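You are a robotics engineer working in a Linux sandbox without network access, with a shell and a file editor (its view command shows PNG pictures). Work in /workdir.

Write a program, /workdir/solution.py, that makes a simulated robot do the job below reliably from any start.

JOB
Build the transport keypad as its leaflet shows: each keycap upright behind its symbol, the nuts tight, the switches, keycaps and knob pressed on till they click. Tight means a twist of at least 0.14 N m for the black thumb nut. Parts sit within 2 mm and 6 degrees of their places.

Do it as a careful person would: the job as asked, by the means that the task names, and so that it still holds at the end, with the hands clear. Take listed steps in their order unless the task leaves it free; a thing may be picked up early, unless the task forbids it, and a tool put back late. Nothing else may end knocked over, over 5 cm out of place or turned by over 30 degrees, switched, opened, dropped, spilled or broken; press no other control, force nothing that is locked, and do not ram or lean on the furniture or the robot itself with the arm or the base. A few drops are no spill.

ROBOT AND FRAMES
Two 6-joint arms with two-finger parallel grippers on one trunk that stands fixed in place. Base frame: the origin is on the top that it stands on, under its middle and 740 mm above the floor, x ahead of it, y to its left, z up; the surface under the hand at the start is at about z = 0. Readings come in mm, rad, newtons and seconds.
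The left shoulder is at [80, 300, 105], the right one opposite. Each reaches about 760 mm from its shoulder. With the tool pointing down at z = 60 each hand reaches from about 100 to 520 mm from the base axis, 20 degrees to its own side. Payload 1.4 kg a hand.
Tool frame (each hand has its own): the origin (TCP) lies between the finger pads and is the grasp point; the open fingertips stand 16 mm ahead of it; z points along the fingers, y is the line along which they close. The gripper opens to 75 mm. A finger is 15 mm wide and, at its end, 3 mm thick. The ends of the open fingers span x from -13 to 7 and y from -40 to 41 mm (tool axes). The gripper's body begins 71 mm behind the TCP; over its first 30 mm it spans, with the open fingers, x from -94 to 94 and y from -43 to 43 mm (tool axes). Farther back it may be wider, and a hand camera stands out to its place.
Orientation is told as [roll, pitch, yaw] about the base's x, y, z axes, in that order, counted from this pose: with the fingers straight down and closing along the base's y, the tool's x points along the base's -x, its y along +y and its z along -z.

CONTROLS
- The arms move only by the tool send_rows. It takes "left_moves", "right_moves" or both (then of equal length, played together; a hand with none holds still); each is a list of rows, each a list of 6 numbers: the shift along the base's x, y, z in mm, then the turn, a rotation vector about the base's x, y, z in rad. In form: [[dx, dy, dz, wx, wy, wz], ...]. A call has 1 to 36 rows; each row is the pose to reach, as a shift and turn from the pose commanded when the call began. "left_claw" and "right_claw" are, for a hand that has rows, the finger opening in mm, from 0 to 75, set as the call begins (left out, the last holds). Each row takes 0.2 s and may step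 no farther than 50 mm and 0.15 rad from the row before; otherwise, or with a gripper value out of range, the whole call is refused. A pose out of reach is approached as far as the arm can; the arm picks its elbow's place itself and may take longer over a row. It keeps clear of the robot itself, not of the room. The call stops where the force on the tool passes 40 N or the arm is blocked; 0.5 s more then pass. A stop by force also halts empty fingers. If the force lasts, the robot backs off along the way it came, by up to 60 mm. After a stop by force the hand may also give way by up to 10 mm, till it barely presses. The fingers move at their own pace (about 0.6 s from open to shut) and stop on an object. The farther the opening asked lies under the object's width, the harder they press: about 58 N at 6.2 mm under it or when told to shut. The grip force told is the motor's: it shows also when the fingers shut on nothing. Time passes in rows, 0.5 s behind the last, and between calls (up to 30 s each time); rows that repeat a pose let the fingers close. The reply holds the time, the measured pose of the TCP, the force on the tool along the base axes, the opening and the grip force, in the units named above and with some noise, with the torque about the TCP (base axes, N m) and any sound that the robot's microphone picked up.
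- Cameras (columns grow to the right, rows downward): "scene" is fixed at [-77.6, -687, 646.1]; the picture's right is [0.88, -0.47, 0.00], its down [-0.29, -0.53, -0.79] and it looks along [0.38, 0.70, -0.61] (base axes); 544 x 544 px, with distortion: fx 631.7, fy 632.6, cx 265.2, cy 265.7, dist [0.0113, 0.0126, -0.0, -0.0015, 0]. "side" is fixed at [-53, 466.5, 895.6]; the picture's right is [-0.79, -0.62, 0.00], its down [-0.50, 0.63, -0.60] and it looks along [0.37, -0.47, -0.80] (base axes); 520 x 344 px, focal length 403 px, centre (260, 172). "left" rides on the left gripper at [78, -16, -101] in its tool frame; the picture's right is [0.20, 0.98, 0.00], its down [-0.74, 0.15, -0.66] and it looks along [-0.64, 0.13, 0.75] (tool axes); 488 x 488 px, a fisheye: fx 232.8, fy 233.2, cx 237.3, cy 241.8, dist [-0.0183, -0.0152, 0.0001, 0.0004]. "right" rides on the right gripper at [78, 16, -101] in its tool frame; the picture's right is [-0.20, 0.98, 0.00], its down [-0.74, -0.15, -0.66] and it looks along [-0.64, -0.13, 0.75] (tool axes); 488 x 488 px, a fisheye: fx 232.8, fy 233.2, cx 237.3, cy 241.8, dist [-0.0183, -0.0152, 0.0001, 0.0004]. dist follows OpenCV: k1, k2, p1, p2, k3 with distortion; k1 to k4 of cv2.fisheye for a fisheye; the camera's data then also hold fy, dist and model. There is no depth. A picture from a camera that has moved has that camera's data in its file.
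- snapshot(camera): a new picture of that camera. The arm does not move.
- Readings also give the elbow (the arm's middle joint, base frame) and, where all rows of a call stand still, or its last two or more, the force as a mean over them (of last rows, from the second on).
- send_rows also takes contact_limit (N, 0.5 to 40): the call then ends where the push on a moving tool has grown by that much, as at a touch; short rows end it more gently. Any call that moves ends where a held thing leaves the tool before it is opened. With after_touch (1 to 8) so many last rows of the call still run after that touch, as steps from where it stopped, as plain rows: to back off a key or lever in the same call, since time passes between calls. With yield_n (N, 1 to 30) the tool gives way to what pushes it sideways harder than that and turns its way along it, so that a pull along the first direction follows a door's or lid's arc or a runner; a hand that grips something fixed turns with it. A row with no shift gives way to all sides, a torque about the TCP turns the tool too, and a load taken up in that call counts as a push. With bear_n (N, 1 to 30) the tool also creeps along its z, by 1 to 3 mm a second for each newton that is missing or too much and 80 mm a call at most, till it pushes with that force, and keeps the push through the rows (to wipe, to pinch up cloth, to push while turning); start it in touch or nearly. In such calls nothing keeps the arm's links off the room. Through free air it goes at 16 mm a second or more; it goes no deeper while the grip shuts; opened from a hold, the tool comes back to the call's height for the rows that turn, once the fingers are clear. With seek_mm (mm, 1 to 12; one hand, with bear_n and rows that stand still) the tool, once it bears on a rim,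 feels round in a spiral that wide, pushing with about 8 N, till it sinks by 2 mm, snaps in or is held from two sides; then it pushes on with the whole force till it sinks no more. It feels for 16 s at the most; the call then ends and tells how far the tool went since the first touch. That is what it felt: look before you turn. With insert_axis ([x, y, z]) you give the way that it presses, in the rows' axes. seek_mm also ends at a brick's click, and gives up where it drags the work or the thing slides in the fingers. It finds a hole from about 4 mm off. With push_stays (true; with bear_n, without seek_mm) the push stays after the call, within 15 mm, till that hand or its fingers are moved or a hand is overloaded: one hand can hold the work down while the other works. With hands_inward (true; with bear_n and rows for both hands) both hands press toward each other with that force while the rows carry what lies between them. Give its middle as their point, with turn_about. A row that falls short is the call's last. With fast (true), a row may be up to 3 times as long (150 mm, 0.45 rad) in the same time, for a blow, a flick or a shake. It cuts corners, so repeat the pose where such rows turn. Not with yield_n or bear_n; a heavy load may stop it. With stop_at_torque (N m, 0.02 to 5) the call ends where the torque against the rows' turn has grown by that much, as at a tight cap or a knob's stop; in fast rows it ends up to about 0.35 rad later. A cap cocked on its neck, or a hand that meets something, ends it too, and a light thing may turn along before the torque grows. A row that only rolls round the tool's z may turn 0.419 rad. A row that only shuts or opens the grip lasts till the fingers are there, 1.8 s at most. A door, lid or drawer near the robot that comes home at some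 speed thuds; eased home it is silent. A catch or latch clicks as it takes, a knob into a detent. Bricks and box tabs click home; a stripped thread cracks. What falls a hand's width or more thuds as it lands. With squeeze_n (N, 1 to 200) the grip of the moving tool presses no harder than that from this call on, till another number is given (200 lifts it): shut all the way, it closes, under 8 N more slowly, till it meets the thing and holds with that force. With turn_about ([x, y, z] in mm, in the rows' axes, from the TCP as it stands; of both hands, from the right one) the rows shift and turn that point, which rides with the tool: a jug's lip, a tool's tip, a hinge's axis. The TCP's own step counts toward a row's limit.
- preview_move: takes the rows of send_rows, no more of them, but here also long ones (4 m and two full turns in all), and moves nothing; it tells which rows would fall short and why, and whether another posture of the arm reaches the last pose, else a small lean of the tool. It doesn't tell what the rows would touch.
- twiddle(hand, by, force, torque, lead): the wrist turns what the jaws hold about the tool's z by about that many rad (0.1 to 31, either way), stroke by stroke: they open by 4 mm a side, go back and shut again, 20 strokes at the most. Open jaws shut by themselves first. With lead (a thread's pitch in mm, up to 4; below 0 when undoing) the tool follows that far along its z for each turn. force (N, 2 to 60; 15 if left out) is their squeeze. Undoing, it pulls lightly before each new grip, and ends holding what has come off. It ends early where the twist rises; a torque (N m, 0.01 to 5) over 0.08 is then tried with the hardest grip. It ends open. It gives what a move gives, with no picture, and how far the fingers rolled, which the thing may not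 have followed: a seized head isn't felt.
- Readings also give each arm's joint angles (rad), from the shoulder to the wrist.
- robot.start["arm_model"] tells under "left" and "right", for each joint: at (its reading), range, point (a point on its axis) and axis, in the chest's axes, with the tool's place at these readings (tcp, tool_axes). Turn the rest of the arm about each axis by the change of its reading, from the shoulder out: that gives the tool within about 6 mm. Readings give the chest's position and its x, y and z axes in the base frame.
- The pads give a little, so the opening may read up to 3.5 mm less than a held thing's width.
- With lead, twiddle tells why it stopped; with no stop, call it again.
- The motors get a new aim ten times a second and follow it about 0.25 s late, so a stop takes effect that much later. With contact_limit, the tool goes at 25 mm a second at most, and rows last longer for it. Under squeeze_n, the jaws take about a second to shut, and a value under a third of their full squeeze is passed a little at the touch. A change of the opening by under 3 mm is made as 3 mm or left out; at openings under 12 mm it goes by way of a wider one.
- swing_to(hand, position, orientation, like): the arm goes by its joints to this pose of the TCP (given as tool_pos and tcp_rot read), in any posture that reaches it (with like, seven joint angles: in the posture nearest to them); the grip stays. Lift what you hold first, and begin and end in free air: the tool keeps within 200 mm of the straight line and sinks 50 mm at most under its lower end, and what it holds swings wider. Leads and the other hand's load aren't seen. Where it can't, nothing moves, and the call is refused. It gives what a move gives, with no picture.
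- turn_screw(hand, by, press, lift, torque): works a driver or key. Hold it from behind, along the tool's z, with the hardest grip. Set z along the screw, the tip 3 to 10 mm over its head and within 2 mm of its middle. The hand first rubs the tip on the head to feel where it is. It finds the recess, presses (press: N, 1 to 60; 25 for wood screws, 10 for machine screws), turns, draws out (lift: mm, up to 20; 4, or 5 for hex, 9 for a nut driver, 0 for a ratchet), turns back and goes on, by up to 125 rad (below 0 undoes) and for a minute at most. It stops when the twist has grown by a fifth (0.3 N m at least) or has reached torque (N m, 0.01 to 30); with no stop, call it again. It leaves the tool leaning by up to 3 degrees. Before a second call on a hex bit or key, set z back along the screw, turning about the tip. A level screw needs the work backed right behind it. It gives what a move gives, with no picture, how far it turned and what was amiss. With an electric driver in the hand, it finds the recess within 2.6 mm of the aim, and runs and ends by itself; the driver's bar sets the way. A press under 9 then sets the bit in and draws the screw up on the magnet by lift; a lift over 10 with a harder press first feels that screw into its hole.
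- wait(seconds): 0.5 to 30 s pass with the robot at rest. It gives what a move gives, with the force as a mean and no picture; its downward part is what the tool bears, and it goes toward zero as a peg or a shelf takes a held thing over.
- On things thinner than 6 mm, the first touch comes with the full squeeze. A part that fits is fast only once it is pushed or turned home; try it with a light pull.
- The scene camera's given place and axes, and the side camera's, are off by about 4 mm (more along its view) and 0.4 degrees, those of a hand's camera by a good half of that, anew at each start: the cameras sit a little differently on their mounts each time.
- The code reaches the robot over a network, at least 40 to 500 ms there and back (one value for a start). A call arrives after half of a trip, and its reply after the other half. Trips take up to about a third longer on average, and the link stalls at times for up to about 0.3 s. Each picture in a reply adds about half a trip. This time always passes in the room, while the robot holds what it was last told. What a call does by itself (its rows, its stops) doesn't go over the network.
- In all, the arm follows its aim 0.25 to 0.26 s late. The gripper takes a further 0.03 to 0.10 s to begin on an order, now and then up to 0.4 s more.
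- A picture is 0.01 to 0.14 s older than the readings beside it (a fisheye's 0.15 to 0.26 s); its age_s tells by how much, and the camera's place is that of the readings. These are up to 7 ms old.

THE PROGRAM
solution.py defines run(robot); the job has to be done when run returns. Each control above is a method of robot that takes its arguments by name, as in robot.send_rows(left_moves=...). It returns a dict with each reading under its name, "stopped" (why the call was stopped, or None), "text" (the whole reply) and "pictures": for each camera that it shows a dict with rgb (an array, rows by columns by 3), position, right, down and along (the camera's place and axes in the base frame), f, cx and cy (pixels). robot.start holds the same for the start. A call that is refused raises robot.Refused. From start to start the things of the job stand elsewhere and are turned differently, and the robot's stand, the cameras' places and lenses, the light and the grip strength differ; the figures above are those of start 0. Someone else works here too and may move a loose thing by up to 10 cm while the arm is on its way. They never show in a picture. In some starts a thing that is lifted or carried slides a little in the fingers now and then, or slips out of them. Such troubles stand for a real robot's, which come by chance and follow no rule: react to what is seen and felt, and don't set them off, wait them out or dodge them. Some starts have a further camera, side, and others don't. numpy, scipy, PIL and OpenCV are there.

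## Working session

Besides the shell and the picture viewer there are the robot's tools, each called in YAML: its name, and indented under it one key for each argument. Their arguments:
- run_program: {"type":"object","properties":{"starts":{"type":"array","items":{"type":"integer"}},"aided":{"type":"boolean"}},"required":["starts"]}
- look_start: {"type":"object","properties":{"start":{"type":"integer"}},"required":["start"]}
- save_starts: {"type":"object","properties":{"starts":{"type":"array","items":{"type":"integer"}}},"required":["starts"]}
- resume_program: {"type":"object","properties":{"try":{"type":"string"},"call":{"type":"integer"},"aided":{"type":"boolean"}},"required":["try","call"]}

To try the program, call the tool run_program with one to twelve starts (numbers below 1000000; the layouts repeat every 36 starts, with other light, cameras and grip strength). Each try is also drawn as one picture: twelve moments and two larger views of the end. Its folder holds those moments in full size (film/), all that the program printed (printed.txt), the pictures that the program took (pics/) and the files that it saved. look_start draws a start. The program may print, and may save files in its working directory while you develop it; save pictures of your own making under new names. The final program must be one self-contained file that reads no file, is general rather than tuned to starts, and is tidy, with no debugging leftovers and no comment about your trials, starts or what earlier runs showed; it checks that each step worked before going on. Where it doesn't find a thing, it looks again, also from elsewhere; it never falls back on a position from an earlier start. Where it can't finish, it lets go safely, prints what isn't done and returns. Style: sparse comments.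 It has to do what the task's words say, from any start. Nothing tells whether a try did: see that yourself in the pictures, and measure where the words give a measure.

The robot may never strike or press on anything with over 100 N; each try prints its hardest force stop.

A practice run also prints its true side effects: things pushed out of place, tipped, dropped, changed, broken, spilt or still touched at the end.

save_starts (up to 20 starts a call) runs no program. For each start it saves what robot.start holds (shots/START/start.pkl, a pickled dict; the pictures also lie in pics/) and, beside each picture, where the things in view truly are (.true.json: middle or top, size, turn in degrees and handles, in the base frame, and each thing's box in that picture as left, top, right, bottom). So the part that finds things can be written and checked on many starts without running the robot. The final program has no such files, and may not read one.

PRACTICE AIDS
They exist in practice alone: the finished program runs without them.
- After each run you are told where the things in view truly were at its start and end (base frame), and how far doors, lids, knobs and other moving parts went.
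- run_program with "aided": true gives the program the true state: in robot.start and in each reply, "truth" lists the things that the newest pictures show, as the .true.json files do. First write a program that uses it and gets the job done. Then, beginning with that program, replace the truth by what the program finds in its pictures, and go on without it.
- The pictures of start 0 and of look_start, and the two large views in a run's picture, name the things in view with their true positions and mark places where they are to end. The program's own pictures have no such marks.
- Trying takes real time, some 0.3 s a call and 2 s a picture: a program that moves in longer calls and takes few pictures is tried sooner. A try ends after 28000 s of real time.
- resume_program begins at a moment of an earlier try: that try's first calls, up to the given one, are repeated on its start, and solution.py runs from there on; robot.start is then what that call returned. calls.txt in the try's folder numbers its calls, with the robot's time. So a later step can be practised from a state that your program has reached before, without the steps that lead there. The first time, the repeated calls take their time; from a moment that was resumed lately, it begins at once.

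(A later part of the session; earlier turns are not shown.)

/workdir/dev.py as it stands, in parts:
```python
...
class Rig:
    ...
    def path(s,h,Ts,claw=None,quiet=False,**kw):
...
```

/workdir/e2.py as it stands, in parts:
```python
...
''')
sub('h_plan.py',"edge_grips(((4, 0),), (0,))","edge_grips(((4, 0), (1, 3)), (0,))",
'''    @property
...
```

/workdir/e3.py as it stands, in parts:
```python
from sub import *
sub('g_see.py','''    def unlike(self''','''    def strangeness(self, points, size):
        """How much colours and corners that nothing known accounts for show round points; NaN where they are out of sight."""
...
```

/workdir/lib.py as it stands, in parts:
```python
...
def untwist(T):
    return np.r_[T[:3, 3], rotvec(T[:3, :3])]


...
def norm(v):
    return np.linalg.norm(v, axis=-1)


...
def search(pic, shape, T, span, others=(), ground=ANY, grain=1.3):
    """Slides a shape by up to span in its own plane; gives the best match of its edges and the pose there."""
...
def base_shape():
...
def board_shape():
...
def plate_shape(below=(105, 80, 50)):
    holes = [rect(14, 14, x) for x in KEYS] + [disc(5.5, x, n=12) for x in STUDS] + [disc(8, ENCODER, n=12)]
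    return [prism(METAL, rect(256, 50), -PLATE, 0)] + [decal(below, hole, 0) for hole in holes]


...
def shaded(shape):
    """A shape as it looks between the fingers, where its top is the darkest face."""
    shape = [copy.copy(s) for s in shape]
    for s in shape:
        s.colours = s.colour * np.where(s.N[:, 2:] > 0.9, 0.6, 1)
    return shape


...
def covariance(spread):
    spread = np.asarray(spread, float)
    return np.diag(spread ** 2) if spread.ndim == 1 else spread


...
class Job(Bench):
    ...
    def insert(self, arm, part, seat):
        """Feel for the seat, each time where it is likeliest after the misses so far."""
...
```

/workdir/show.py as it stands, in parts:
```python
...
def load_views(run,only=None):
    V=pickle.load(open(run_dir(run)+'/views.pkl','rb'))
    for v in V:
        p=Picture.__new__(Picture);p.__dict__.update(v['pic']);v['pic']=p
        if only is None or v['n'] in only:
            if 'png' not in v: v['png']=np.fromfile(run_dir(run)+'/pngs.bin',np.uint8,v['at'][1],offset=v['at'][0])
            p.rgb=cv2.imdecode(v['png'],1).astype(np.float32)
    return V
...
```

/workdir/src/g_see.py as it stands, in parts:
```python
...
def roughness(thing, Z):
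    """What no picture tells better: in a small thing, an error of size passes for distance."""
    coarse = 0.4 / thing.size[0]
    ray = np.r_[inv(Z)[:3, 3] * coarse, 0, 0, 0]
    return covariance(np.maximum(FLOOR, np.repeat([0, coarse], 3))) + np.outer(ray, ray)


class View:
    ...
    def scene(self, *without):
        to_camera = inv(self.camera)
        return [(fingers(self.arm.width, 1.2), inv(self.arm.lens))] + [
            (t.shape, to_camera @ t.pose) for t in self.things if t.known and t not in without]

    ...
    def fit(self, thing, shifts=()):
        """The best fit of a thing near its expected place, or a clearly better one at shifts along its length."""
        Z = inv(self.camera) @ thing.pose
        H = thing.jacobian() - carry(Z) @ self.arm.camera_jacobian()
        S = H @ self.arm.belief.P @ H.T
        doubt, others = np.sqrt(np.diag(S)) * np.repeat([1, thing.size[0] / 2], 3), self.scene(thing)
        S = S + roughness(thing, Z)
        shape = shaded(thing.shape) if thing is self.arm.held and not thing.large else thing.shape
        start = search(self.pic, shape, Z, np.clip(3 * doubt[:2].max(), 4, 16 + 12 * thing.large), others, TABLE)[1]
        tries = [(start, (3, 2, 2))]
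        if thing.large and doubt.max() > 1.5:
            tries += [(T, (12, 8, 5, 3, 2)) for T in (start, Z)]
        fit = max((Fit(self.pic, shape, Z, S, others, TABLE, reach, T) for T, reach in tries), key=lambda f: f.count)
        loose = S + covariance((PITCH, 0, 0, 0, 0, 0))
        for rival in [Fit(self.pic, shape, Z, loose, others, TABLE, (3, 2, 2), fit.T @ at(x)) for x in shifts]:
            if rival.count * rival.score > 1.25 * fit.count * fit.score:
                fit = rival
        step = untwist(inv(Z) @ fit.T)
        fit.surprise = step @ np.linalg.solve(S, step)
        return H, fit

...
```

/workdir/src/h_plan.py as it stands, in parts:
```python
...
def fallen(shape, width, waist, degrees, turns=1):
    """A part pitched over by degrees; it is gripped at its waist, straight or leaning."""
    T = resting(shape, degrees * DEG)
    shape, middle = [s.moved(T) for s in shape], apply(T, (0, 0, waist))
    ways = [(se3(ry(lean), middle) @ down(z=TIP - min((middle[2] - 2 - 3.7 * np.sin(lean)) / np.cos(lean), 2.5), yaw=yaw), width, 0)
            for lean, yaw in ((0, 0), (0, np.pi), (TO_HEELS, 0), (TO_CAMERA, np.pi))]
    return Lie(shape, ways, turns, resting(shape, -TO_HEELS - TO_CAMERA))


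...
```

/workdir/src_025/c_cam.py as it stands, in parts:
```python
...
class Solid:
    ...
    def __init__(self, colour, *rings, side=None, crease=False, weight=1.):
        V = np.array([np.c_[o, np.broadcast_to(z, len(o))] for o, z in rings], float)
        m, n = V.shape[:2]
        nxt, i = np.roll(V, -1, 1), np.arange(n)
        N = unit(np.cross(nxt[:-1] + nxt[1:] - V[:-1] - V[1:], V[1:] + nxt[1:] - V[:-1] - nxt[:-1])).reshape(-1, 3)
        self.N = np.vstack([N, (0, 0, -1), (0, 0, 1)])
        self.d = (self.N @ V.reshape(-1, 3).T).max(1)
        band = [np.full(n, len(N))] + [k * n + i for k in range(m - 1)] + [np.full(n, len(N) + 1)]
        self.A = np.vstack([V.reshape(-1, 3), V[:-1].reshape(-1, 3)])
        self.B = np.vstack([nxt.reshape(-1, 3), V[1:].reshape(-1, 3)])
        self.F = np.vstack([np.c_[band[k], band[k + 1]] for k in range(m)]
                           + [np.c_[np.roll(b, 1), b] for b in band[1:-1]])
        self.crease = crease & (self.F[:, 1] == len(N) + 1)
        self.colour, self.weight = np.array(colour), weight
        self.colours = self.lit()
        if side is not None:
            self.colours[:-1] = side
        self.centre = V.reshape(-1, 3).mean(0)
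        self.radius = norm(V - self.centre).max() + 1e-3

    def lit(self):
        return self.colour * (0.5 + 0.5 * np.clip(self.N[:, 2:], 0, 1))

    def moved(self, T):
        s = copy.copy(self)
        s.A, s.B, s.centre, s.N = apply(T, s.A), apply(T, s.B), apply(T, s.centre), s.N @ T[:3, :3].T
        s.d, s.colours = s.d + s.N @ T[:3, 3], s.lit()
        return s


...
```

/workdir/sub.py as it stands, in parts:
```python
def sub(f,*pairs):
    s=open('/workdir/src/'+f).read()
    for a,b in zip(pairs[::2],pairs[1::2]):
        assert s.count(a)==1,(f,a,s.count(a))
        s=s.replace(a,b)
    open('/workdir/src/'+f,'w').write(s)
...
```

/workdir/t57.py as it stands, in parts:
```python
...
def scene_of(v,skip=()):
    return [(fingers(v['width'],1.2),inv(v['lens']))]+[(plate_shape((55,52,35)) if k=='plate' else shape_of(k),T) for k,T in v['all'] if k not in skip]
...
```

```bash
cd /workdir; cat src/i_job.py
```

```text
# ---------------------------------------------------------------- the job

TWIST = 0.14 + 0.05 + 0.04  # tight, the wrist's own friction and a margin, in N m


class Job(Bench):
    def __init__(self, robot):
        super().__init__(robot)
        self.working = None

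    def park(self, arm):
        self.travel(arm, from_stance(arm.name, np.array([0, 260, 190, 0, 0, 0])))

    def travel(self, arm, goal, **options):
        if self.working not in (None, arm):
            self.park(self.working)
        self.working = arm
        path = self.route(arm, goal)
        if not arm.send(path + path[-1:] * 2, **options):
            raise Setback('the way was blocked')
        arm.trim()

    def visit(self, point, roll=0., arms=None):
        """A near view of a point."""
        (cost, goal), arm = min(((self.vantage(arm, np.asarray(point, float), roll), arm) for arm in arms or self.arms),
                                key=lambda o: o[0][0] - 0.5 * (o[1] is self.working))
        if np.isinf(cost):
            raise Setback('no view of the place')
        self.travel(arm, goal, claw=75)
        return View(arm, self.things)

    def look(self, arm, *wanted):
        """Measure the wanted things along with the nearest large one."""
        view = View(arm, self.things)
        others = [t for t in (*self.trays, self.base) if t.T is not None and t not in wanted]
        others.sort(key=lambda t: norm((t.pose - arm.pose)[:2, 3]))
        if not any(t.large and t is not arm.held for t in wanted):
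            view.see(others[0])
        return view, [view.see(t) for t in wanted]

    def scan(self, view, parts):
        """Check what is known in a view, and look for those of parts that are missing."""
        for thing in self.things:
            if thing.known and thing.large and view.covers(thing) and not view.see(thing) and thing in self.trays:
                was, thing.T = thing.T, None
                view.find_large(thing, [TRAY_TOP], LYING, 0.7)
                if thing.T is None:
                    thing.put(was, np.array(LYING) / 3)
        for part in parts:
            if part.T is None and part.large:
                view.find_large(part, *part.haunts)
            elif part.T is not None and not part.parent and view.covers(part):
                view.confirm(part)
        if any(part.T is None and not part.large for part in parts):
            view.find_small(self.small, parts, self.ground)

    def survey(self):
        for arm, tray in zip(self.arms, self.trays):
            View(arm, self.things, Picture(arm.reply['pictures'][arm.name])).fit_fingers()
            side = np.sign(FEET[arm.name][1])
            for swing in (max(side * arm.q[0], 0.15), -0.3, -0.95):
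                arm.move(from_stance(arm.name, np.array([side * swing, 260, 210, 0, 0, 0])), hold=2)
                view = View(arm, self.things)
                arm.cast = colour_cast(view.pic)
                if tray.T is None:
                    view.find_large(tray, [TRAY_TOP], LYING, 0.7)
                self.scan(view, [self.base] * (tray.T is not None))
            arm.move(from_stance(arm.name, np.array([0, 260, 190, 0, 0, 0])))
        if any(tray.T is None for tray in self.trays):
            raise Stuck('the trays are not to be seen')
        kits = [self.board, self.plate, *self.switches], [*self.nuts, *self.caps, self.knob]
        for arm, tray, kit in list(zip(self.arms, self.trays, kits))[::-1]:
            for x, y, roll in ((60, 55, 0), (60, -55, -0.6), (-70, -50, -0.9), (-70, 50, 0.9)):
                self.scan(self.visit(apply(tray.T, (x, y, TRAY_TOP)), roll, [arm]), kit)
        for part in (self.board, self.base):
            for x, roll in ((-40, 0.5), (40, -0.5)):
                if part.T is not None:
                    self.scan(self.visit(apply(part.T, (x, 0, 10)), roll), [part, self.plate])

    def find(self, part):
        """Search round where a part was last, then all over the work place."""
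        points = [apply(t.T, (x, y, TRAY_TOP)) for t in self.trays for x in (-80, 70) for y in (-75, 75)]
        middle = np.mean(points, 0)
        points += [middle + (x, y, 0) for x in (-130, 0, 110) for y in (-70, 70)]
        near = part.last if part.last is not None else self.trays[part not in self.switches and not part.large].T[:3, 3]
        points.sort(key=lambda p: norm(p - near))
        points = [near + (x, y, 0) for x, y in ((0, 0), (70, 0), (-60, 0), (0, 90), (0, -90))] + points
        for k, point in enumerate(points):
            with contextlib.suppress(Setback):
                self.scan(self.visit((*point[:2], 12), 0.6 * (k % 3 - 1)), [p for p in (self.base, *self.parts) if not p.done])
            if part.T is not None:
                return
        raise Stuck(f'the {part.kind} is not to be found')

    def pick(self, arm, part, grip):
        width, planned, grips = part.widths[grip[1]], part.pose, part.grips
        self.travel(arm, up(planned @ part.grips[grip], RISE), claw=width + SPARE)
        view, _ = self.look(arm)
        if not view.confirm(part):
            raise Setback(f'the {part.kind} is not where it was')
        change = untwist(inv(planned) @ part.pose)
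        if norm(change[:3]) > 8 or norm(change[3:]) > 0.15 or part.grips is not grips:
            raise Setback(f'the {part.kind} lies otherwise than thought')
        arm.move(up(part.pose @ part.grips[grip], 8), step=10, hold=2)
        self.look(arm, part)
        goal = part.pose @ part.grips[grip]
        if part is self.plate and part.grips[grip][2, 3] > TIP - PLATE:
            arm.lower(goal, 4, 1)
            arm.ease(-1.5)
        else:
            arm.settle(goal, 1.2 if part.large else 0.8, 0.7 if part.large else 0.5)
            arm.stay(1)
            arm.settle(goal, 1.4, 0.9, hold=2)
        across, high = arm.miss(goal)
        if across > 3 or high > 2.5:
            raise Setback('something is in the way of the fingers')
        arm.stay(6, claw=0, squeeze_n=part.squeeze)
        note('grip', part.kind, arm.width - width, untwist(inv(goal) @ arm.pose))
        if not -3.5 < arm.width - width < 0.9:
            arm.stay(3, claw=width + SPARE)
            part.lose()
            raise Setback(f'the {part.kind} is not held right')
        part.origin = part.pose
        arm.hold(part, inv(part.grips[grip] @ twist(untwist(inv(goal) @ arm.pose) * (1, 0, 1, 0, 1, 0))))
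        if part.large:
            arm.move(up(goal, RISE), step=10)
            arm.settle(up(goal, RISE), 5, 2.5)

    def release(self, arm, T, spread, parent=None, play=NUDGED):
        """Let go of the held part, now at T on parent, and back off to see it."""
        part = arm.held
        arm.ease()
        arm.held, arm.clicked = None, False
        part.put(T, spread, parent, play)
        arm.stay(4, claw=min(arm.width + SPARE, 75))
        arm.move(up(arm.pose, RISE), step=15, hold=2)

    def set_down(self, arm, place):
        part, arm.clicked = arm.held, False
        self.travel(arm, up(place, 20) @ inv(part.T))
        self.look(arm, part)
        if abs(arm.lower(place @ inv(part.T), 5, 2)) > 6 and place is not part.origin:
            raise Setback('the place is not free')
        self.release(arm, place, np.array(part.haunts[1] if part.large else LYING) / 3)
        if not self.look(arm, part)[1][0]:
            part.lose()
            raise Setback(f'the {part.kind} did not stay')

    def put_back(self):
        for arm in self.arms:
            if arm.held:
                self.set_down(arm, arm.held.origin)

    def move_to(self, part, place):
        cost, arm, grip, spin = self.best_grip(part, self.placing, place) if place is not None else [np.inf] * 4
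        if np.isinf(cost):
            raise Setback(f'no way to move the {part.kind}')
        self.pick(arm, part, grip)
        self.set_down(arm, place @ spin)

    def tip_over(self, part):
        """Bring a fallen part one side nearer to upright: take it leaning one way and let go leaning the other."""
        place = self.turning_place(part)
        cost, arm, grip, spin = self.best_grip(part, self.tipping, place) if place is not None else [np.inf] * 4
        if np.isinf(cost):
            return self.move_to(part, place)
        self.pick(arm, part, grip)
        self.let_fall(arm, place @ part.onward @ spin)

    def let_fall(self, arm, place):
        """Lower the held part till it touches, let it come to rest as it will and look for it."""
        part, arm.clicked = arm.held, False
        self.travel(arm, up(place, 20) @ inv(part.T))
        self.look(arm)
        arm.lower(place @ inv(part.T), 5, 2)
        self.release(arm, place, LYING)
        part.lose()
        self.find(part)

    def salvage(self, part, centre):
        """Take a small part that lies askew or hemmed in to a free place."""
        cost, arm, goal, opening = self.snatch(part, centre)
        part.rest(part.lies[0])
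        part.put(at(*centre - (0, 0, 9)), LYING)
        part.lose()
        if np.isinf(cost):
            raise Setback(f'the fingers have no room at the {part.kind}')
        self.travel(arm, up(goal, RISE), claw=opening)
        self.look(arm)
        arm.move(up(goal, 8), step=10, hold=2)
        arm.settle(goal, 1.5, 1, hold=1)
        arm.ease()
        arm.stay(6, claw=0, squeeze_n=20)
        note('snatch', part.kind, arm.width, untwist(inv(goal) @ arm.pose))
        if not 5 < arm.width < opening - 5:
            arm.stay(3, claw=opening)
            raise Setback(f'the {part.kind} was not caught')
        arm.hold(part, inv(goal) @ at(*part.last))
        arm.grasp = 9
        arm.move(up(arm.pose, RISE), step=10)
        places = self.free_poses(part, 1)
        part.origin = places[np.argmin(self.strain(arm, places @ inv(part.T), RISE) + norm(places[:, :3, 3] - centre) / 500)]
        self.let_fall(arm, part.origin)

    def set_base(self, base):
        """Put the base where both hands reach it."""
        for part in (self.board, self.plate):
            if part.T is None:
                with contextlib.suppress(Stuck):
                    self.find(part)
        self.move_to(base, self.base_place())
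        other, = (arm for arm in self.arms if arm is not self.working)
        with contextlib.suppress(Setback):
            self.visit(apply(base.T, (0, 0, BASE_TOP)), 0, [other]).see(base)

    def fetch(self, part):
        """Take a part in a grip that suits its seat, righted and by way of a stopover if need be; gives the hand and the turn."""
        for _ in range(7):
            if part.onward is not None:
                self.tip_over(part)
                continue
            cost, arm, grip, spin = self.best_grip(part, self.seating, self.base.pose)
            if np.isfinite(cost):
                self.pick(arm, part, grip)
                return arm, spin
            if part is self.board:
                self.set_base(self.base)
            else:
                self.move_to(part, None if part.large else self.stopover(part))
        raise Setback(f'no hand can bring the {part.kind}')

    def check_base(self, arm, *wanted):
        """Measure the base and things on or over it."""
        self.base.loosen(SHOVED)
        view, seen = self.look(arm, *dict.fromkeys([self.base, *[self.plate] * self.plate.done, *wanted]))
        if not seen[0]:
            self.base.lose()
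            raise Setback('the base is not where it was')
        return seen[-1]

    def aim_up(self, arm, part, seat):
        """Bring the held part over its seat, measuring both; gives the tool's pose with the part seated."""
        over = lambda aside: part.home.pose @ at(0, aside, part.hover) @ seat @ inv(part.T)
        asides = [y for y in (32, -32) if part.large and np.isfinite(self.strain(arm, over(y)[None]))][:1]
        for aside in (*asides, 0, 0, 0):
            self.travel(arm, over(aside))
            part.loosen(part.play / 20)
            self.check_base(arm, part.home, part)
            if arm.miss(over(0))[0] < 4:
                break
        return part.home.pose @ seat @ inv(part.T)

    def insert(self, arm, part, seat):
        """Feel for the seat, each time where it is likeliest after the misses so far."""
        steps = np.linspace(-2.4, 2.4, 17)
        shifts = np.stack(np.meshgrid(steps, steps), -1).reshape(-1, 2)
        odds, pushes, arm.clicked = (1 + ((shifts / (0.9, 0.6)) ** 2).sum(1)) ** -1.5, 0, False
        for attempt in range(9):
            if attempt % 3 == 0:
                goal = self.aim_up(arm, part, seat)
            axes = rz(yaw_of(goal))[:2, :2]
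            height = arm.lower(at(*axes @ shifts[odds.argmax()]) @ goal, part.entry + 2.5, 0.8 if part.large else 0.5, 115 * part.large)
            tried = (arm.pose - goal)[:2, 3] @ axes
            note('lowered', part.kind, height, tried, shifts[odds.argmax()], arm.clicked)
            if (arm.clicked or height < part.sunk) and not (part.kind == 'nut' and height < 1.5) and (not part.forces or arm.push(part.forces)):
                note('in', part.kind, attempt, untwist(inv(goal) @ arm.pose))
                return arm.miss(goal)[1]
            odds *= 1 - 0.8 * np.exp(-(norm(shifts - tried) / 0.8) ** 4)
            arm.ease(6)
            pushes += height < part.sunk
            if pushes > 2:
                break
        raise Setback(f'the {part.kind} does not go on')

    def fit_on(self, part):
        arm, spin = self.fetch(part)
        seat = part.seat @ spin
        height = self.insert(arm, part, seat)
        if part.kind == 'nut':
            self.release(arm, up(seat, height), (.2, .2, 1.5, .005, .005, .001), part.home, (0, 0, 1, 0, 0, 0))
        else:
            spread = (.4, .4, .2, .002, .002, .003) if part.large else (.2, .2, 1, .005, .005, .02)
            self.release(arm, seat, spread, part.home, np.array(spread) / 3)
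        if part is self.plate:
            part.shape = plate_shape((55, 52, 35))
        seen = self.check_base(arm, part.home, part)
        note('seated', part.kind, seen, untwist(inv(seat) @ part.T))
        if not seen and not part.forces:
            part.lose()
            raise Setback(f'the {part.kind} is not on its seat')

    def screw(self, nut):
        """Run a nut down its stud stroke by stroke, till it lies on the plate and takes the twist."""
        arm = min(self.arms, key=lambda a: self.seating(a, nut, self.base.pose).min() - 0.3 * (a is self.working))
        tool = lambda yaw, z=0.: down(*apply(nut.pose, (0, 0, nut.grips[0, 0, 2, 3] + z)), yaw)
        yaws = np.arctan2(*(nut.pose[:3, 3] - FEET[arm.name])[1::-1]) + np.arange(-16, 17) * 0.135
        runs = ndimage.label(np.isfinite(self.strain(arm, tool(yaws), RISE)))[0]
        if not runs.any():
            raise Stuck('the nut is out of reach')
        yaws = yaws[runs == np.bincount(runs)[1:].argmax() + 1][::-1]
        self.travel(arm, tool(yaws[0], RISE), claw=nut.widths[0] + SPARE)
        width, slipping = nut.widths[0], 0
        for _ in range(int(26 * np.pi / (np.ptp(yaws) + 0.1)) + 5):
            self.check_base(arm, self.plate, nut)
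            height = nut.T[2, 3] - PLATE_TOP
            arm.settle(tool(yaws[0]), 1, 1.2)
            arm.stay(3, claw=0, squeeze_n=200)
            held, reached, tight = abs(arm.width - width) < 2, 0, False
            if held:
                arm.steer(tool(yaws[0], -2))
                reached, tight = self.stroke(arm, tool(yaws, -2), 2 if height < 2.2 else len(yaws))
                note('stroke', tight, reached, len(yaws), 'h', height, arm.miss(tool(0))[1], 'T', arm.torque, untwist(self.base.pose))
                arm.ease()
            arm.stay(3, claw=width + SPARE)
            self.base.loosen(NUDGED)
            nut.loosen((0, 0, .5, 0, 0, 0))
            if not held:
                raise Setback('the nut is not held right')
            slipping += (height < 1.8) * (yaws[0] - yaws[reached])
            if tight and height < 3 or slipping > 25:
                arm.move(up(arm.pose, RISE), step=15, hold=2)
                self.check_base(arm, self.plate, nut)
                note('tight', nut.T[2, 3] - PLATE_TOP)
                return
            arm.send([arm.as_read(tool(yaw)) for yaw in (*yaws[reached::-2], yaws[0], yaws[0])], fast=True)
        raise Stuck('the nut does not get tight')

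    def stroke(self, arm, poses, rows):
        """Turn a nut through poses, so many rows at a time; gives how far it got and whether it is tight."""
        width, path = arm.width, [arm.as_read(T) for T in poses]
        for first in range(1, len(path), rows):
            done = arm.send(path[first:first + rows])
            torque, reached = arm.torque, min(first + rows, len(path)) - 1
            if torque > TWIST - 0.03 and arm.stay() and torque + arm.torque > 2 * TWIST:
                return reached, True
            if not done or arm.width < width - 2:
                return reached, False
        return len(path) - 1, False

    def persist(self, step, part):
        """Try a step again and again, finding anew what has gone."""
        for _ in range(8):
            try:
                self.put_back()
                for thing in (self.base, part):
                    if thing.T is None:
                        self.find(thing)
                return step(part)
            except Setback as trouble:
                print(f'{trouble}; trying again')
                with contextlib.suppress(Setback):
                    self.working.ease(15)
        raise Stuck(f'the {part.kind} could not be fitted')

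    def mount(self, part):
        if part.parent is not part.home:
            self.fit_on(part)
        if part.kind == 'nut':
            self.screw(part)
        part.done = True

    def effort(self, part):
        return self.best_grip(part, self.seating, self.base.pose)[0] if part.T is not None and part.onward is None else np.inf

    def inspect(self):
        """The parts that can't be seen at their seats."""
        doubtful = [*self.nuts, *self.caps, self.knob]
        for x, roll in ((-70, 0.6), (70, -0.6), (-90, -0.6), (90, 0.6), (0, 0)):
            if doubtful:
                with contextlib.suppress(Setback):
                    view = self.visit(apply(self.base.T, (x, 0, STUD_TOP)), roll)
                    view.see(self.base)
                    view.see(self.plate)
                    doubtful = [p for p in doubtful if not (view.covers(p) and view.see(p) and view.unlike(p, p.pose) < 0.5)]
                    note('doubtful', [p.kind for p in doubtful])
        return doubtful

    def assemble(self):
        for group in ([self.board], [self.plate], self.nuts, self.switches, self.caps, [self.knob]):
            while any(not part.done for part in group):
                self.persist(self.mount, min((part for part in group if not part.done), key=self.effort))

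    def build(self):
        self.survey()
        self.persist(self.set_base, self.base)
        self.assemble()
        for part in self.inspect():
            part.lose()
            part.done = False
        self.assemble()

    def leave(self):
        """Let go of what is held, low over where it came from, and take the hands away."""
        with contextlib.suppress(Setback):
            self.put_back()
        for arm in self.arms:
            with contextlib.suppress(Setback):
                if arm.held:
                    self.release(arm, arm.held.pose, LYING)
                if arm is self.working:
                    self.park(arm)


def run(robot):
    job = Job(robot)
    try:
        job.build()
    except (Stuck, Setback, robot.Refused) as trouble:
        print(f'Stopped: {trouble}. Not done:', ', '.join(part.kind for part in job.parts if not part.done))
    else:
        print('The keypad is built.')
    job.leave()
```

```bash
cd /workdir; cat t60.py; echo ------; cat t58.py; echo -----; cat dev_salv.py; echo -----; cat dev_slip.py; echo ----; cat sub.py; cat st.sh; nproc
```

```text
from t58 import *
import types,time
class Off(View):
    def __init__(s,v):
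        s.pic=copy.copy(v['pic']);s.pic.rgb=s.pic.rgb.astype('f4');s.v=v
    camera=property(lambda s:s.v['C'])
    def scene(s,*w): return scene_of(s.v)
    def overhead(s,*a):
        if 'oh' not in s.v: s.v['oh']=View.overhead(s,*a)
        return s.v['oh']
def bench(v):
    b=Bench.__new__(Bench);b.things=[]
    for k,T in v['all']:
        f=Form(shape_of(k));f.known=True;f.pose=f.T=v['C']@T;b.things.append(f)
    b.trays=b.things[:2];return b
SIZE={'nut':20.6,'switch':15.7,'knob':30.8}
C=cases();P=[eval(a) for a in sys.argv[1:]] or [(.35,.3,.5)];out={p:[] for p in P}
TR={5:None}
for i,c in enumerate(C):
    for v in c['views']: [v.pop(k) for k in('far','col','own')]
    b=bench(c['views'][-1]);size=SIZE.get(c['kind'],17.6);t0=time.time()
    s=np.arange(-150,151,2.);pts=np.stack(np.meshgrid(c['last'][0]+s,c['last'][1]+s,np.arange(4,54,2.)),-1).reshape(-1,3)
    pts=pts[b.leeway(pts[:,None])>25];g=b.gap(pts[:,None]);pts=pts[(g>.2*size)&(g<.5*size)];t1=time.time()
    for p in P:
        lib.SIG,lib.CW,pw=p
        E=np.array([Off(v).strangeness(pts,size) for v in c['views']]);n=np.isfinite(E).sum(0)
        S=(np.nansum(np.maximum(E,0)**pw,0)/np.maximum(n,2.5))**(1/pw)*(n>1)
        R=[]
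        for k in range(4):
            j=S.argmax();near=(norm(pts-pts[j])<size*.6);w=np.maximum(S-.8*S[j],0)*near;R.append((S[j],w@pts/w.sum()));S=S*(norm((pts-pts[j])[:,:2])>size*.8)
        t=c['centre'];B=inv(b.things[2].pose)
        if t is None: out[p].append(f"{i} {c['kind']} ? "+' '.join('%.2f%s'%(a,apply(B,x).round().astype(int)) for a,x in R[:3]));continue
        d=[norm((x-t)[:2]) for _,x in R];k=int(np.argmin(d))
        out[p].append(f"{i} {c['kind']} rank {k} {(R[k][1]-t).round(1)} "+' '.join('%.2f'%a for a,_ in R))
    for v in c['views']: v.pop('oh')
print('%.1f %.1f'%(t1-t0,time.time()-t1),len(pts))
for rows in zip(*out.values()): print(' | '.join(r.ljust(58) for r in rows))
------
from t57 import *
def cases():
    try: return pickle.load(open('t58.pkl','rb'))
    except Exception: pass
    out=[]
    for r in ('27:19','27:29','27:22'):
        V=load_views(r,[]);C=[v['case'] for v in V if 'case' in v][:2 if r=='27:22' else 99]
        for c in C:
            vs=[v for v in load_views(r,c['ns']) if v['n'] in c['ns']]
            for v in vs:
                v.pop('png',0);uv=np.stack(np.meshgrid(np.arange(0,488.),np.arange(0,360.)),-1)
                far,col,own=cast(scene_of(v),v['pic'].ray(uv).reshape(-1,3),TABLE)
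                v['far'],v['col'],v['own']=far.reshape(360,488).astype('f4'),col.reshape(360,488,3).astype('f2'),own.reshape(360,488).astype('i1');v['pic'].rgb=v['pic'].rgb.astype('u1')
            out.append(dict(c,run=r,views=vs))
    pickle.dump(out,open('t58.pkl','wb'));return out
if __name__=='__main__':
    for i,c in enumerate(cases()): print(i,c['run'],c['kind'],c['ns'],c['centre'],c['last'].round())
-----
import sys; sys.path.insert(0,'/workdir')
from rig import *
import rig
Tap.limit=4500
def true_centre(job,part,near):
    T=[t for t in job.working.robot.snapshot(camera=job.working.name).get('truth',[]) if part.kind in t['name'].split() and t['size'][0]<40]
    for p in job.small:
        if p.known and p.kind==part.kind and T: T.remove(min(T,key=lambda t:norm(np.array(t['centre'][:2])-p.pose[:2,3]-shift(job)[:2])))
    if not T: return None,None
    t=min(T,key=lambda t:norm(np.array(t['centre'][:2])-near[:2]))
    return np.r_[t['centre'][:2],np.mean(t['foot_top_z'])]-shift(job),t
SH=[np.zeros(3)]
def shift(job): return SH[0]
def body(job):
    rng=np.random.default_rng(int(abs(job.arms[0].read[0,3])*100));left={}
    odds={'nut':.8,'switch':.5,'knob':.9,**{k:.7 for k in CAPS}}
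    aim=job.aim_up
    def aim2(arm,part,seat):
        goal=aim(arm,part,seat)
        if not part.large and id(part) not in left:
            left[id(part)]=1
            if rng.random()<odds[part.kind]:
                d=rng.normal(size=2)*rng.choice([3,9,16])
                arm.move(at(*d)@arm.pose);w=arm.width;arm.held=None;part.T,part.parent=arm.pose@part.T,None
                arm.press(at(*rng.normal(size=2)*4)@arm.pose,claw=w+5);arm.stay(3,claw=0);part.lose();part.fresh=1
                say('DROP',part.kind,d.round());raise Setback(f'the {part.kind} slipped out')
        return goal
    job.aim_up=aim2
    find=job.find
    def find2(part):
        if part.large or not getattr(part,'fresh',0): return find(part)
        ns=[]
        for roll in (0,1,-1):
            view=job.visit((*part.last[:2],12),roll);job.scan(view,[]);ns.append(view.n);view.rec['all']=[(t.kind,inv(view.camera)@t.pose) for t in job.things if t.known];view.rec['C']=view.camera
        tr=job.working.robot.snapshot(camera=job.working.name).get('truth',[])
        b=[t for t in tr if 'base' in t['name']]
        if b: SH[0]=np.r_[np.array(b[0]['centre'][:2])-job.base.T[:2,3],0]
        c,t=true_centre(job,part,part.last)
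        view.rec['case']=dict(kind=part.kind,ns=ns,centre=c,truth=t,last=part.last)
        say('CASE',part.kind,ns,c is not None and apply(inv(job.base.T),c).round(),t and (t.get('tilt'),t['foot_top_z']))
        if c is None: part.fresh=0;return find(part)
        def find3(p): p.fresh=0;return find(p)
        job.find=find3
        try: job.salvage(part,c+rng.normal(size=3)*(1,1,1.5))
        finally: job.find=find2
    job.find=find2
    persist=job.persist
    def persist2(step,part):
        try: persist(step,part)
        except Stuck as e:
            if part.large or 'time' in str(e): raise
            say('STUCK',e);part.done=True;part.skip=1
            with contextlib.suppress(Setback): job.put_back()
    job.persist=persist2
    try:
        job.survey();job.persist(job.set_base,job.base);job.assemble()
    except (Stuck,Setback) as e: say('STUCK',e);print('STUCK',e)
    else: say('BUILT');print('BUILT')
    job.leave()
def run(robot): dev(robot,body)
-----
import sys; sys.path.insert(0,'/workdir')
from rig import *
import rig
Tap.limit=4200
def body(job):
    rng=np.random.default_rng(int(abs(job.arms[0].read[0,3])*100));left={}
    odds={'nut':.6,'switch':.35,'knob':.5,**{k:.4 for k in CAPS}}
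    route=job.route
    def route2(arm,goal):
        path=route(arm,goal);part=arm.held
        if part and not part.large and id(part) not in left and len(path)>5:
            left[id(part)]=1
            if rng.random()<odds[part.kind]:
                k=int(rng.uniform(.15,1)*len(path));w=arm.width
                arm.send(path[:k]);arm.held=None;part.T,part.parent=arm.pose@part.T,None
                arm.send(path[k:k+2] or path[-1:],claw=w+5);arm.stay(3,claw=0);p=part.T[:3,3];part.lose()
                say('DROP',part.kind,p.round())
                raise Setback(f'the {part.kind} slipped out')
        return path
    job.route=route2
    find=job.find
    def find2(part):
        try: find(part)
        finally:
            T=[t for t in job.working.robot.snapshot(camera=job.working.name).get('truth',[]) if part.kind in t['name'] and (t.get('tilt') or part.kind in CAPS or part.T is None or norm(np.array(t['centre'][:2])-part.T[:2,3])<25)]
            say('FOUND',part.kind,part.T is not None and (untwist(part.T)*D6).round()[[0,1,2,5]],[l.shape is part.shape for l in part.lies].index(True) if not part.large else '',[(t['centre'],t.get('yaw'),t.get('tilt')) for t in T])
    job.find=find2
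    persist=job.persist
    def persist2(step,part):
        try: persist(step,part)
        except Stuck as e:
            if part.large or 'time' in str(e): raise
            say('STUCK',e);part.done=True;part.skip=1
            with contextlib.suppress(Setback): job.put_back()
    job.persist=persist2
    try:
        job.survey();job.persist(job.set_base,job.base);job.assemble()
    except (Stuck,Setback) as e: say('STUCK',e);print('STUCK',e)
    else: say('BUILT');print('BUILT')
    job.leave()
def run(robot): dev(robot,body)
----
def sub(f,*pairs):
    s=open('/workdir/src/'+f).read()
    for a,b in zip(pairs[::2],pairs[1::2]):
        assert s.count(a)==1,(f,a,s.count(a))
        s=s.replace(a,b)
    open('/workdir/src/'+f,'w').write(s)
def between(f,a,b,new):
    s=open('/workdir/src/'+f).read()
    i=s.index(a);j=s.index(b,i) if b else len(s)
    open('/workdir/src/'+f,'w').write(s[:i]+new+s[j:])
#!/bin/bash
# st.sh RUN : setbacks per start
for d in runs/$1_start*; do echo ${d#*start} $(grep -h '!!\|STUCK\|CRASH' $d/out.txt | sed 's/; trying again//; s/ t[0-9]*\] !! the//; s/\[//' | cut -c1-60 | tr '\n' ';' | cut -c1-${2:-330}); done
2
```

```bash
cd /workdir; cp -r src src_027; cat > /tmp/ch1.py <<'EOF'
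import sys; sys.path.insert(0,'/workdir')
from sub import *
sub('c_cam.py',
"""        self.colours = self.lit()
        if side is not None:
            self.colours[:-1] = side
""","""        self.light()
        if side is not None:
            self.colours[:-1] = side
""",
"""    def lit(self):
        return self.colour * (0.5 + 0.5 * np.clip(self.N[:, 2:], 0, 1))
""","""    def light(self):
        self.colours = self.colour * (0.5 + 0.5 * np.clip(self.N[:, 2:], 0, 1))
        return self
""",
"""        s.d, s.colours = s.d + s.N @ T[:3, 3], s.lit()
""","""        s.d = s.d + s.N @ T[:3, 3]
""")
sub('h_plan.py',"[s.moved(T) for s in shape], apply","[s.moved(T).light() for s in shape], apply")
sub('g_see.py',
"""        doubt, others = np.sqrt(np.diag(S)) * np.repeat([1, thing.size[0] / 2], 3), self.scene(thing)
        S = S + roughness(thing, Z)
        shape = shaded(thing.shape) if thing is self.arm.held and not thing.large else thing.shape
""","""        cover = [t for t in self.things if t.parent is thing and t.large][-1:]
        doubt, others = np.sqrt(np.diag(S)) * np.repeat([1, thing.size[0] / 2], 3), self.scene(thing, *cover)
        S = S + roughness(thing, Z)
        shape = shaded(thing.shape) if thing is self.arm.held and not thing.large else thing.shape
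        shape = shape + [s.moved(t.T) for t in cover for s in t.shape]
""")
EOF
python3 /tmp/ch1.py; python3 build.py; cat t57.py | head -60; cat show.py; grep -n "fit base\|fit plate" runs/027_start22/out.txt | awk -F'[][ ]' '$2==177||$2==283||$2==306||$2==323||$2==335||$2==350'
```

```text
from show import *
cv2.setNumThreads(1)
def scene_of(v,skip=()):
    return [(fingers(v['width'],1.2),inv(v['lens']))]+[(plate_shape((55,52,35)) if k=='plate' else shape_of(k),T) for k,T in v['all'] if k not in skip]
def render(v,box):
    uv=np.stack(np.meshgrid(np.arange(box[0],box[1]),np.arange(box[2],box[3])),-1).astype(float)
    far,col,own=cast(scene_of(v),v['pic'].ray(uv).reshape(-1,3),TABLE)
    return col.reshape(uv.shape[:2]+(3,))
if __name__=='__main__':
    ims=[];box=(130,350,90,290)
    for r,n in (('25:376',786),('25:387',744),('24:330',159),('24:330',688),('24:336',1032),('21:293',716)):
        v=[x for x in load_views(r,[n]) if x['n']==n][0]
        a=v['pic'].rgb[box[2]:box[3],box[0]:box[1]];b=np.nan_to_num(render(v,box),nan=128)
        ims+=[a.clip(0,255).astype(np.uint8)[...,::-1],b.clip(0,255).astype(np.uint8)[...,::-1]]
    mont(ims,'v/a.png',4,2)
# show.py RUN[:START] n1 n2 ... : overlays of the fits in the views taken at those calls
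from viz import *
import sys,glob
def shape_of(kind):
    if kind in CAPS: return cap_shape(*CAPS[kind])
    return tray_shape((-70,70) if kind=='rack' else ()) if kind in('rack','tray') else getattr(lib,kind+'_shape')()
def run_dir(run):
    a=str(run).split(':')
    return sorted(glob.glob(f'/workdir/runs/{int(a[0]):03d}_'+('start'+a[1] if a[1:] else '*')))[0]
def load_views(run,only=None):
    V=pickle.load(open(run_dir(run)+'/views.pkl','rb'))
    for v in V:
        p=Picture.__new__(Picture);p.__dict__.update(v['pic']);v['pic']=p
        if only is None or v['n'] in only:
            if 'png' not in v: v['png']=np.fromfile(run_dir(run)+'/pngs.bin',np.uint8,v['at'][1],offset=v['at'][0])
            p.rgb=cv2.imdecode(v['png'],1).astype(np.float32)
    return V
if __name__=='__main__':
    a=sys.argv[1:];s=2;box=(0,488,0,400);cols=2;plain=False
    while a[0][0]=='-':
        o=a.pop(0)
        if o=='-z': s=4;box=(160,320,130,290);cols=3
        if o=='-s': s=1.3;cols=3
        if o=='-p': plain=True
    V={v['n']:v for v in load_views(a[0],[int(n) for n in a[1:]])};ims=[]
    for n in a[1:]:
        v=V[int(n)];kinds=[d[0] for d in v['drawn']]
        ims.append(draw(v['pic'],[] if plain else [(shape_of(d[0]),d[1]) for d in v['drawn']],s,box,[(fingers(v['width'],1.2),inv(v['lens']))]+[(shape_of(k),T) for k,T in v['all'] if k not in kinds]))
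    mont(ims,'/workdir/v/a.png',min(cols,len(ims)),labels=a[1:])
393:[177 t291]   fit base 0.56 48 s33 [ 0.38  2.04 -2.24  0.12  0.34  0.3 ] sd [0.39 0.59 0.68] 0.11s
394:[177 t291]   fit base 0.69 62 s5 [ 0.32  4.9  -0.   -0.   -0.01 -0.14] sd [2.04 2.09 0.68] 0.12s
814:[283 t483]   fit base 0.59 70 s38 [-0.95  2.76 -2.33  0.42  0.36 -0.02] sd [0.64 0.58 0.67] 0.08s
815:[283 t483]   fit base 0.64 76 s6 [-0.98  4.18 -1.03  0.11 -0.16  0.89] sd [2.1  2.08 0.67] 0.15s
854:[306 t510]   fit base 0.28 58 s20 [ 0.89 -2.75  0.09 -0.15 -0.06 -0.51] sd [0.73 0.78 0.62] 0.09s
855:[306 t510]   fit base 0.28 83 s108 [-5.46 -3.33  6.5  -0.83  0.62 -2.27] sd [2.13 2.15 0.62] 0.15s
856:[306 t510]   fit base 0.28 82 s79 [-8.18 -3.66  5.65 -0.86  0.33 -2.12] sd [8.03 8.04 0.62] 0.15s
857:[306 t510]   fit plate 0.87 316 s118 [ 1.19 -6.75  0.68  0.05 -0.2  -1.12] sd [0.72 0.76 0.65] 0.03s
858:[306 t510]   fit plate 0.87 315 s114 [ 1.2  -6.75  0.68  0.06 -0.2  -1.12] sd [0.73 0.77 0.65] 0.03s
859:[306 t510]   fit plate 0.87 315 s74 [ 1.21 -6.74  0.7   0.15 -0.21 -1.12] sd [0.9  0.93 0.7 ] 0.03s
894:[323 t530]   fit base 0.63 78 s32 [-1.24  3.16 -1.82 -0.06  0.35 -0.28] sd [0.66 0.63 0.72] 0.12s
895:[323 t530]   fit base 0.66 80 s5 [-0.13  4.92 -0.17 -0.01  0.07  0.24] sd [2.11 2.1  0.72] 0.24s
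913:[335 t543]   fit base 0.28 63 s11 [ 0.66 -2.43 -0.02 -0.28  0.15 -0.42] sd [0.84 0.88 0.66] 0.08s
914:[335 t543]   fit base 0.49 122 s16 [ 0.89 -7.11  1.19 -0.64 -0.25 -0.03] sd [2.17 2.18 0.66] 0.19s
915:[335 t543]   fit base 0.49 122 s6 [ 0.91 -7.11  1.22 -0.57 -0.29 -0.02] sd [8.04 8.05 0.66] 0.17s
916:[335 t543]   fit plate 0.88 321 s86 [ 0.49 -6.66 -0.01  0.61 -0.03 -0.81] sd [0.84 0.84 0.69] 0.03s
917:[335 t543]   fit plate 0.88 321 s83 [ 0.49 -6.66 -0.01  0.61 -0.03 -0.81] sd [0.85 0.85 0.69] 0.03s
918:[335 t543]   fit plate 0.88 322 s58 [ 0.5  -6.65  0.02  0.68 -0.07 -0.79] sd [1.   1.   0.74] 0.03s
945:[350 t559]   fit base 0.58 220 s0 [ 4.34 -0.39 -2.66  0.82  0.19  1.01] sd [10.11 10.1   8.02] 0.17s
```

```bash
cd /workdir; cat > t61.py <<'EOF'
from t57 import *
import time
np.set_printoptions(precision=1,suppress=True,linewidth=200)
def test(v,verbose):
    A=v['all'];kinds=[k for k,_ in A];Z=A[kinds.index('base')][1]
    rel={k:inv(Z)@T for k,T in A if k in('board','plate')}
    on=[k for k in('board','plate') if k in rel and norm(rel[k][:2,3])<4 and rel[k][2,3]<30 and k!=v['held']][-1:]
    if not on: return
    k=on[0];sh=plate_shape((55,52,35)) if k=='plate' else board_shape()
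    S=covariance((2,2,.7,.005,.005,.02));out=[]
    for shape,skip in((base_shape(),['base']),(base_shape()+[s.moved(rel[k]) for s in sh],['base',k]),([s.moved(rel[k]) for s in sh],[k])):
        oth=scene_of(v,skip);t0=time.time();st=search(v['pic'],shape,Z,6,oth,TABLE)[1]
        f=max((Fit(v['pic'],shape,Z,S,oth,TABLE,r,T) for T,r in[(st,(3,2,2)),(st,(12,8,5,3,2)),(Z,(12,8,5,3,2))]),key=lambda f:f.count)
        riv=max(g.count*g.score for g in[Fit(v['pic'],shape,Z,S+covariance((23,0,0,0,0,0)),oth,TABLE,(3,2,2),f.T@at(x)) for x in(-23,23)])/(f.count*f.score+1e-9)
        out.append((f.score,f.count,untwist(inv(Z)@f.T)[:3],riv,time.time()-t0))
    if verbose: print(v['n'],k,*['| %.2f %3d %s r%.2f %.2fs'%o for o in out])
    return k,out
if sys.argv[1]=='a':
    for v in load_views('27:22',[177,283,306,323,335]):
        if v['n'] in(177,283,306,323,335): test(v,1)
else:
    R=[]
    for d in sorted(glob.glob('runs/025_*')):
        r='25:'+d.split('start')[1];V=[v for v in load_views(r,[]) if any(x[0]=='base' for x in v['drawn'])][::9];ns=[v['n'] for v in V]
        for v in load_views(r,ns):
            if v['n'] in ns and any(k=='base' for k,_ in v['all']):
                o=test(v,0)
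                if o:
                    R.append(o)
                    k,(a,b,c)=o
                    if b[0]<.5 or b[3]>1 or norm(b[2]-c[2])>1: print(r,end=' ');test(v,1)
    for k in('board','plate'):
        for j in range(3):
            X=np.array([(o[j][0],o[j][1],norm(o[j][2]-o[2][2]),o[j][3],o[j][4]) for kk,o in R if kk==k]);np.set_printoptions(precision=2);print(k,j,len(X),np.percentile(X,[2,50,98],0).T.tolist().__repr__()[:0],*np.percentile(X,[2,50,98],0).T)
EOF
export OMP_NUM_THREADS=1; python3 t61.py a; python3 t61.py b
```

```text
177 plate | 0.73  59 [-0.1 -0.  -0. ] r0.97 0.24s | 0.80 248 [-0.5 -3.9  1.9] r0.88 0.33s | 0.93 215 [ 0.9 -5.5  1. ] r0.92 0.23s
283 plate | 0.63  75 [-1.  4. -1.] r0.76 0.27s | 0.79 294 [ 0.8 -2.2 -0.3] r0.75 0.40s | 0.89 244 [ 0.6 -2.8 -0.6] r0.77 0.24s
306 plate | 0.27  76 [-1.4 -3.8  5.7] r0.69 0.20s | 0.79 364 [ 1.4 -6.5  0.8] r0.83 0.27s | 0.87 314 [ 1.3 -6.7  0.7] r0.84 0.18s
323 plate | 0.70  79 [-0.8 -0.1 -0.2] r0.83 0.16s | 0.76 300 [ 0.8 -6.1  0.7] r0.69 0.24s | 0.87 256 [ 0.8 -6.2  0.6] r0.73 0.15s
335 plate | 0.48 121 [ 0.8 -6.9  1.6] r0.77 0.17s | 0.80 374 [ 0.6 -6.3  0.1] r0.79 0.25s | 0.88 321 [ 0.5 -6.4 -0.1] r0.79 0.16s
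25:375 686 plate | 0.98 256 [ 0.   0.  -0.5] r0.80 0.30s | 0.91 454 [ 0.   0.1 -0.2] r0.80 0.44s | 0.84 215 [ 0.9 -0.   0.8] r0.89 0.24s
25:375 831 plate | 0.96 215 [ 0.1 -0.  -0.2] r0.46 0.17s | 0.92 348 [ 0.   0.  -0.2] r0.49 0.26s | 0.86 146 [-0.2 -0.1  0.9] r0.46 0.16s
25:376 131 board | 0.99  71 [-0.2 -0.   0.2] r1.00 0.14s | 0.99  71 [-0.2 -0.   0.2] r1.00 0.22s | 0.00   0 [0. 0. 0.] r0.00 0.03s
25:376 625 plate | 0.90 222 [-0.1  0.2  0.1] r1.21 0.13s | 0.89 544 [0.1 0.2 0.1] r1.16 0.21s | 0.89 327 [ 0.1 -0.3 -0.1] r1.08 0.13s
25:376 819 plate | 0.79 130 [ 0.1 -0.  -0. ] r1.35 0.18s | 0.77 222 [ 0.2 -0.  -0. ] r1.58 0.25s | 0.70  97 [ 0.4 -0.6  0.3] r1.81 0.12s
25:384 153 plate | 0.68 132 [-0.1 -0.  -0. ] r1.45 0.13s | 0.65 308 [-0.1  0.   0.2] r1.55 0.19s | 0.64 180 [ 0.  -0.3  0.4] r1.50 0.12s
25:393 256 plate | 0.70 208 [ 0.2 -0.  -0. ] r1.58 0.25s | 0.82 525 [-0.1 -0.1  0.1] r1.24 0.37s | 0.95 324 [-0.2  0.1 -0. ] r1.04 0.21s
board 0 2  [0.91 0.95 0.99] [ 73.31 119.53 165.76] [0.28 0.33 0.39] [0.81 0.9  1.  ] [0.19 0.21 0.24]
board 1 2  [0.88 0.94 0.99] [ 76.51 199.43 322.35] [0.21 0.24 0.28] [0.59 0.79 0.99] [0.21 0.28 0.35]
board 2 2  [0.02 0.43 0.84] [  3.25  81.22 159.18] [0. 0. 0.] [0.01 0.21 0.41] [0.03 0.14 0.24]
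plate 0 65  [0.67 0.91 0.98] [ 86.85 206.02 265.7 ] [0.12 0.49 1.28] [0.31 0.63 1.42] [0.14 0.19 0.3 ]
plate 1 65  [0.76 0.89 0.96] [234.28 400.93 566.33] [0.06 0.33 1.09] [0.44 0.72 1.47] [0.19 0.27 0.41]
plate 2 65  [0.7  0.91 0.97] [100.1  187.8  354.41] [0. 0. 0.] [0.44 0.78 1.38] [0.12 0.16 0.26]
```

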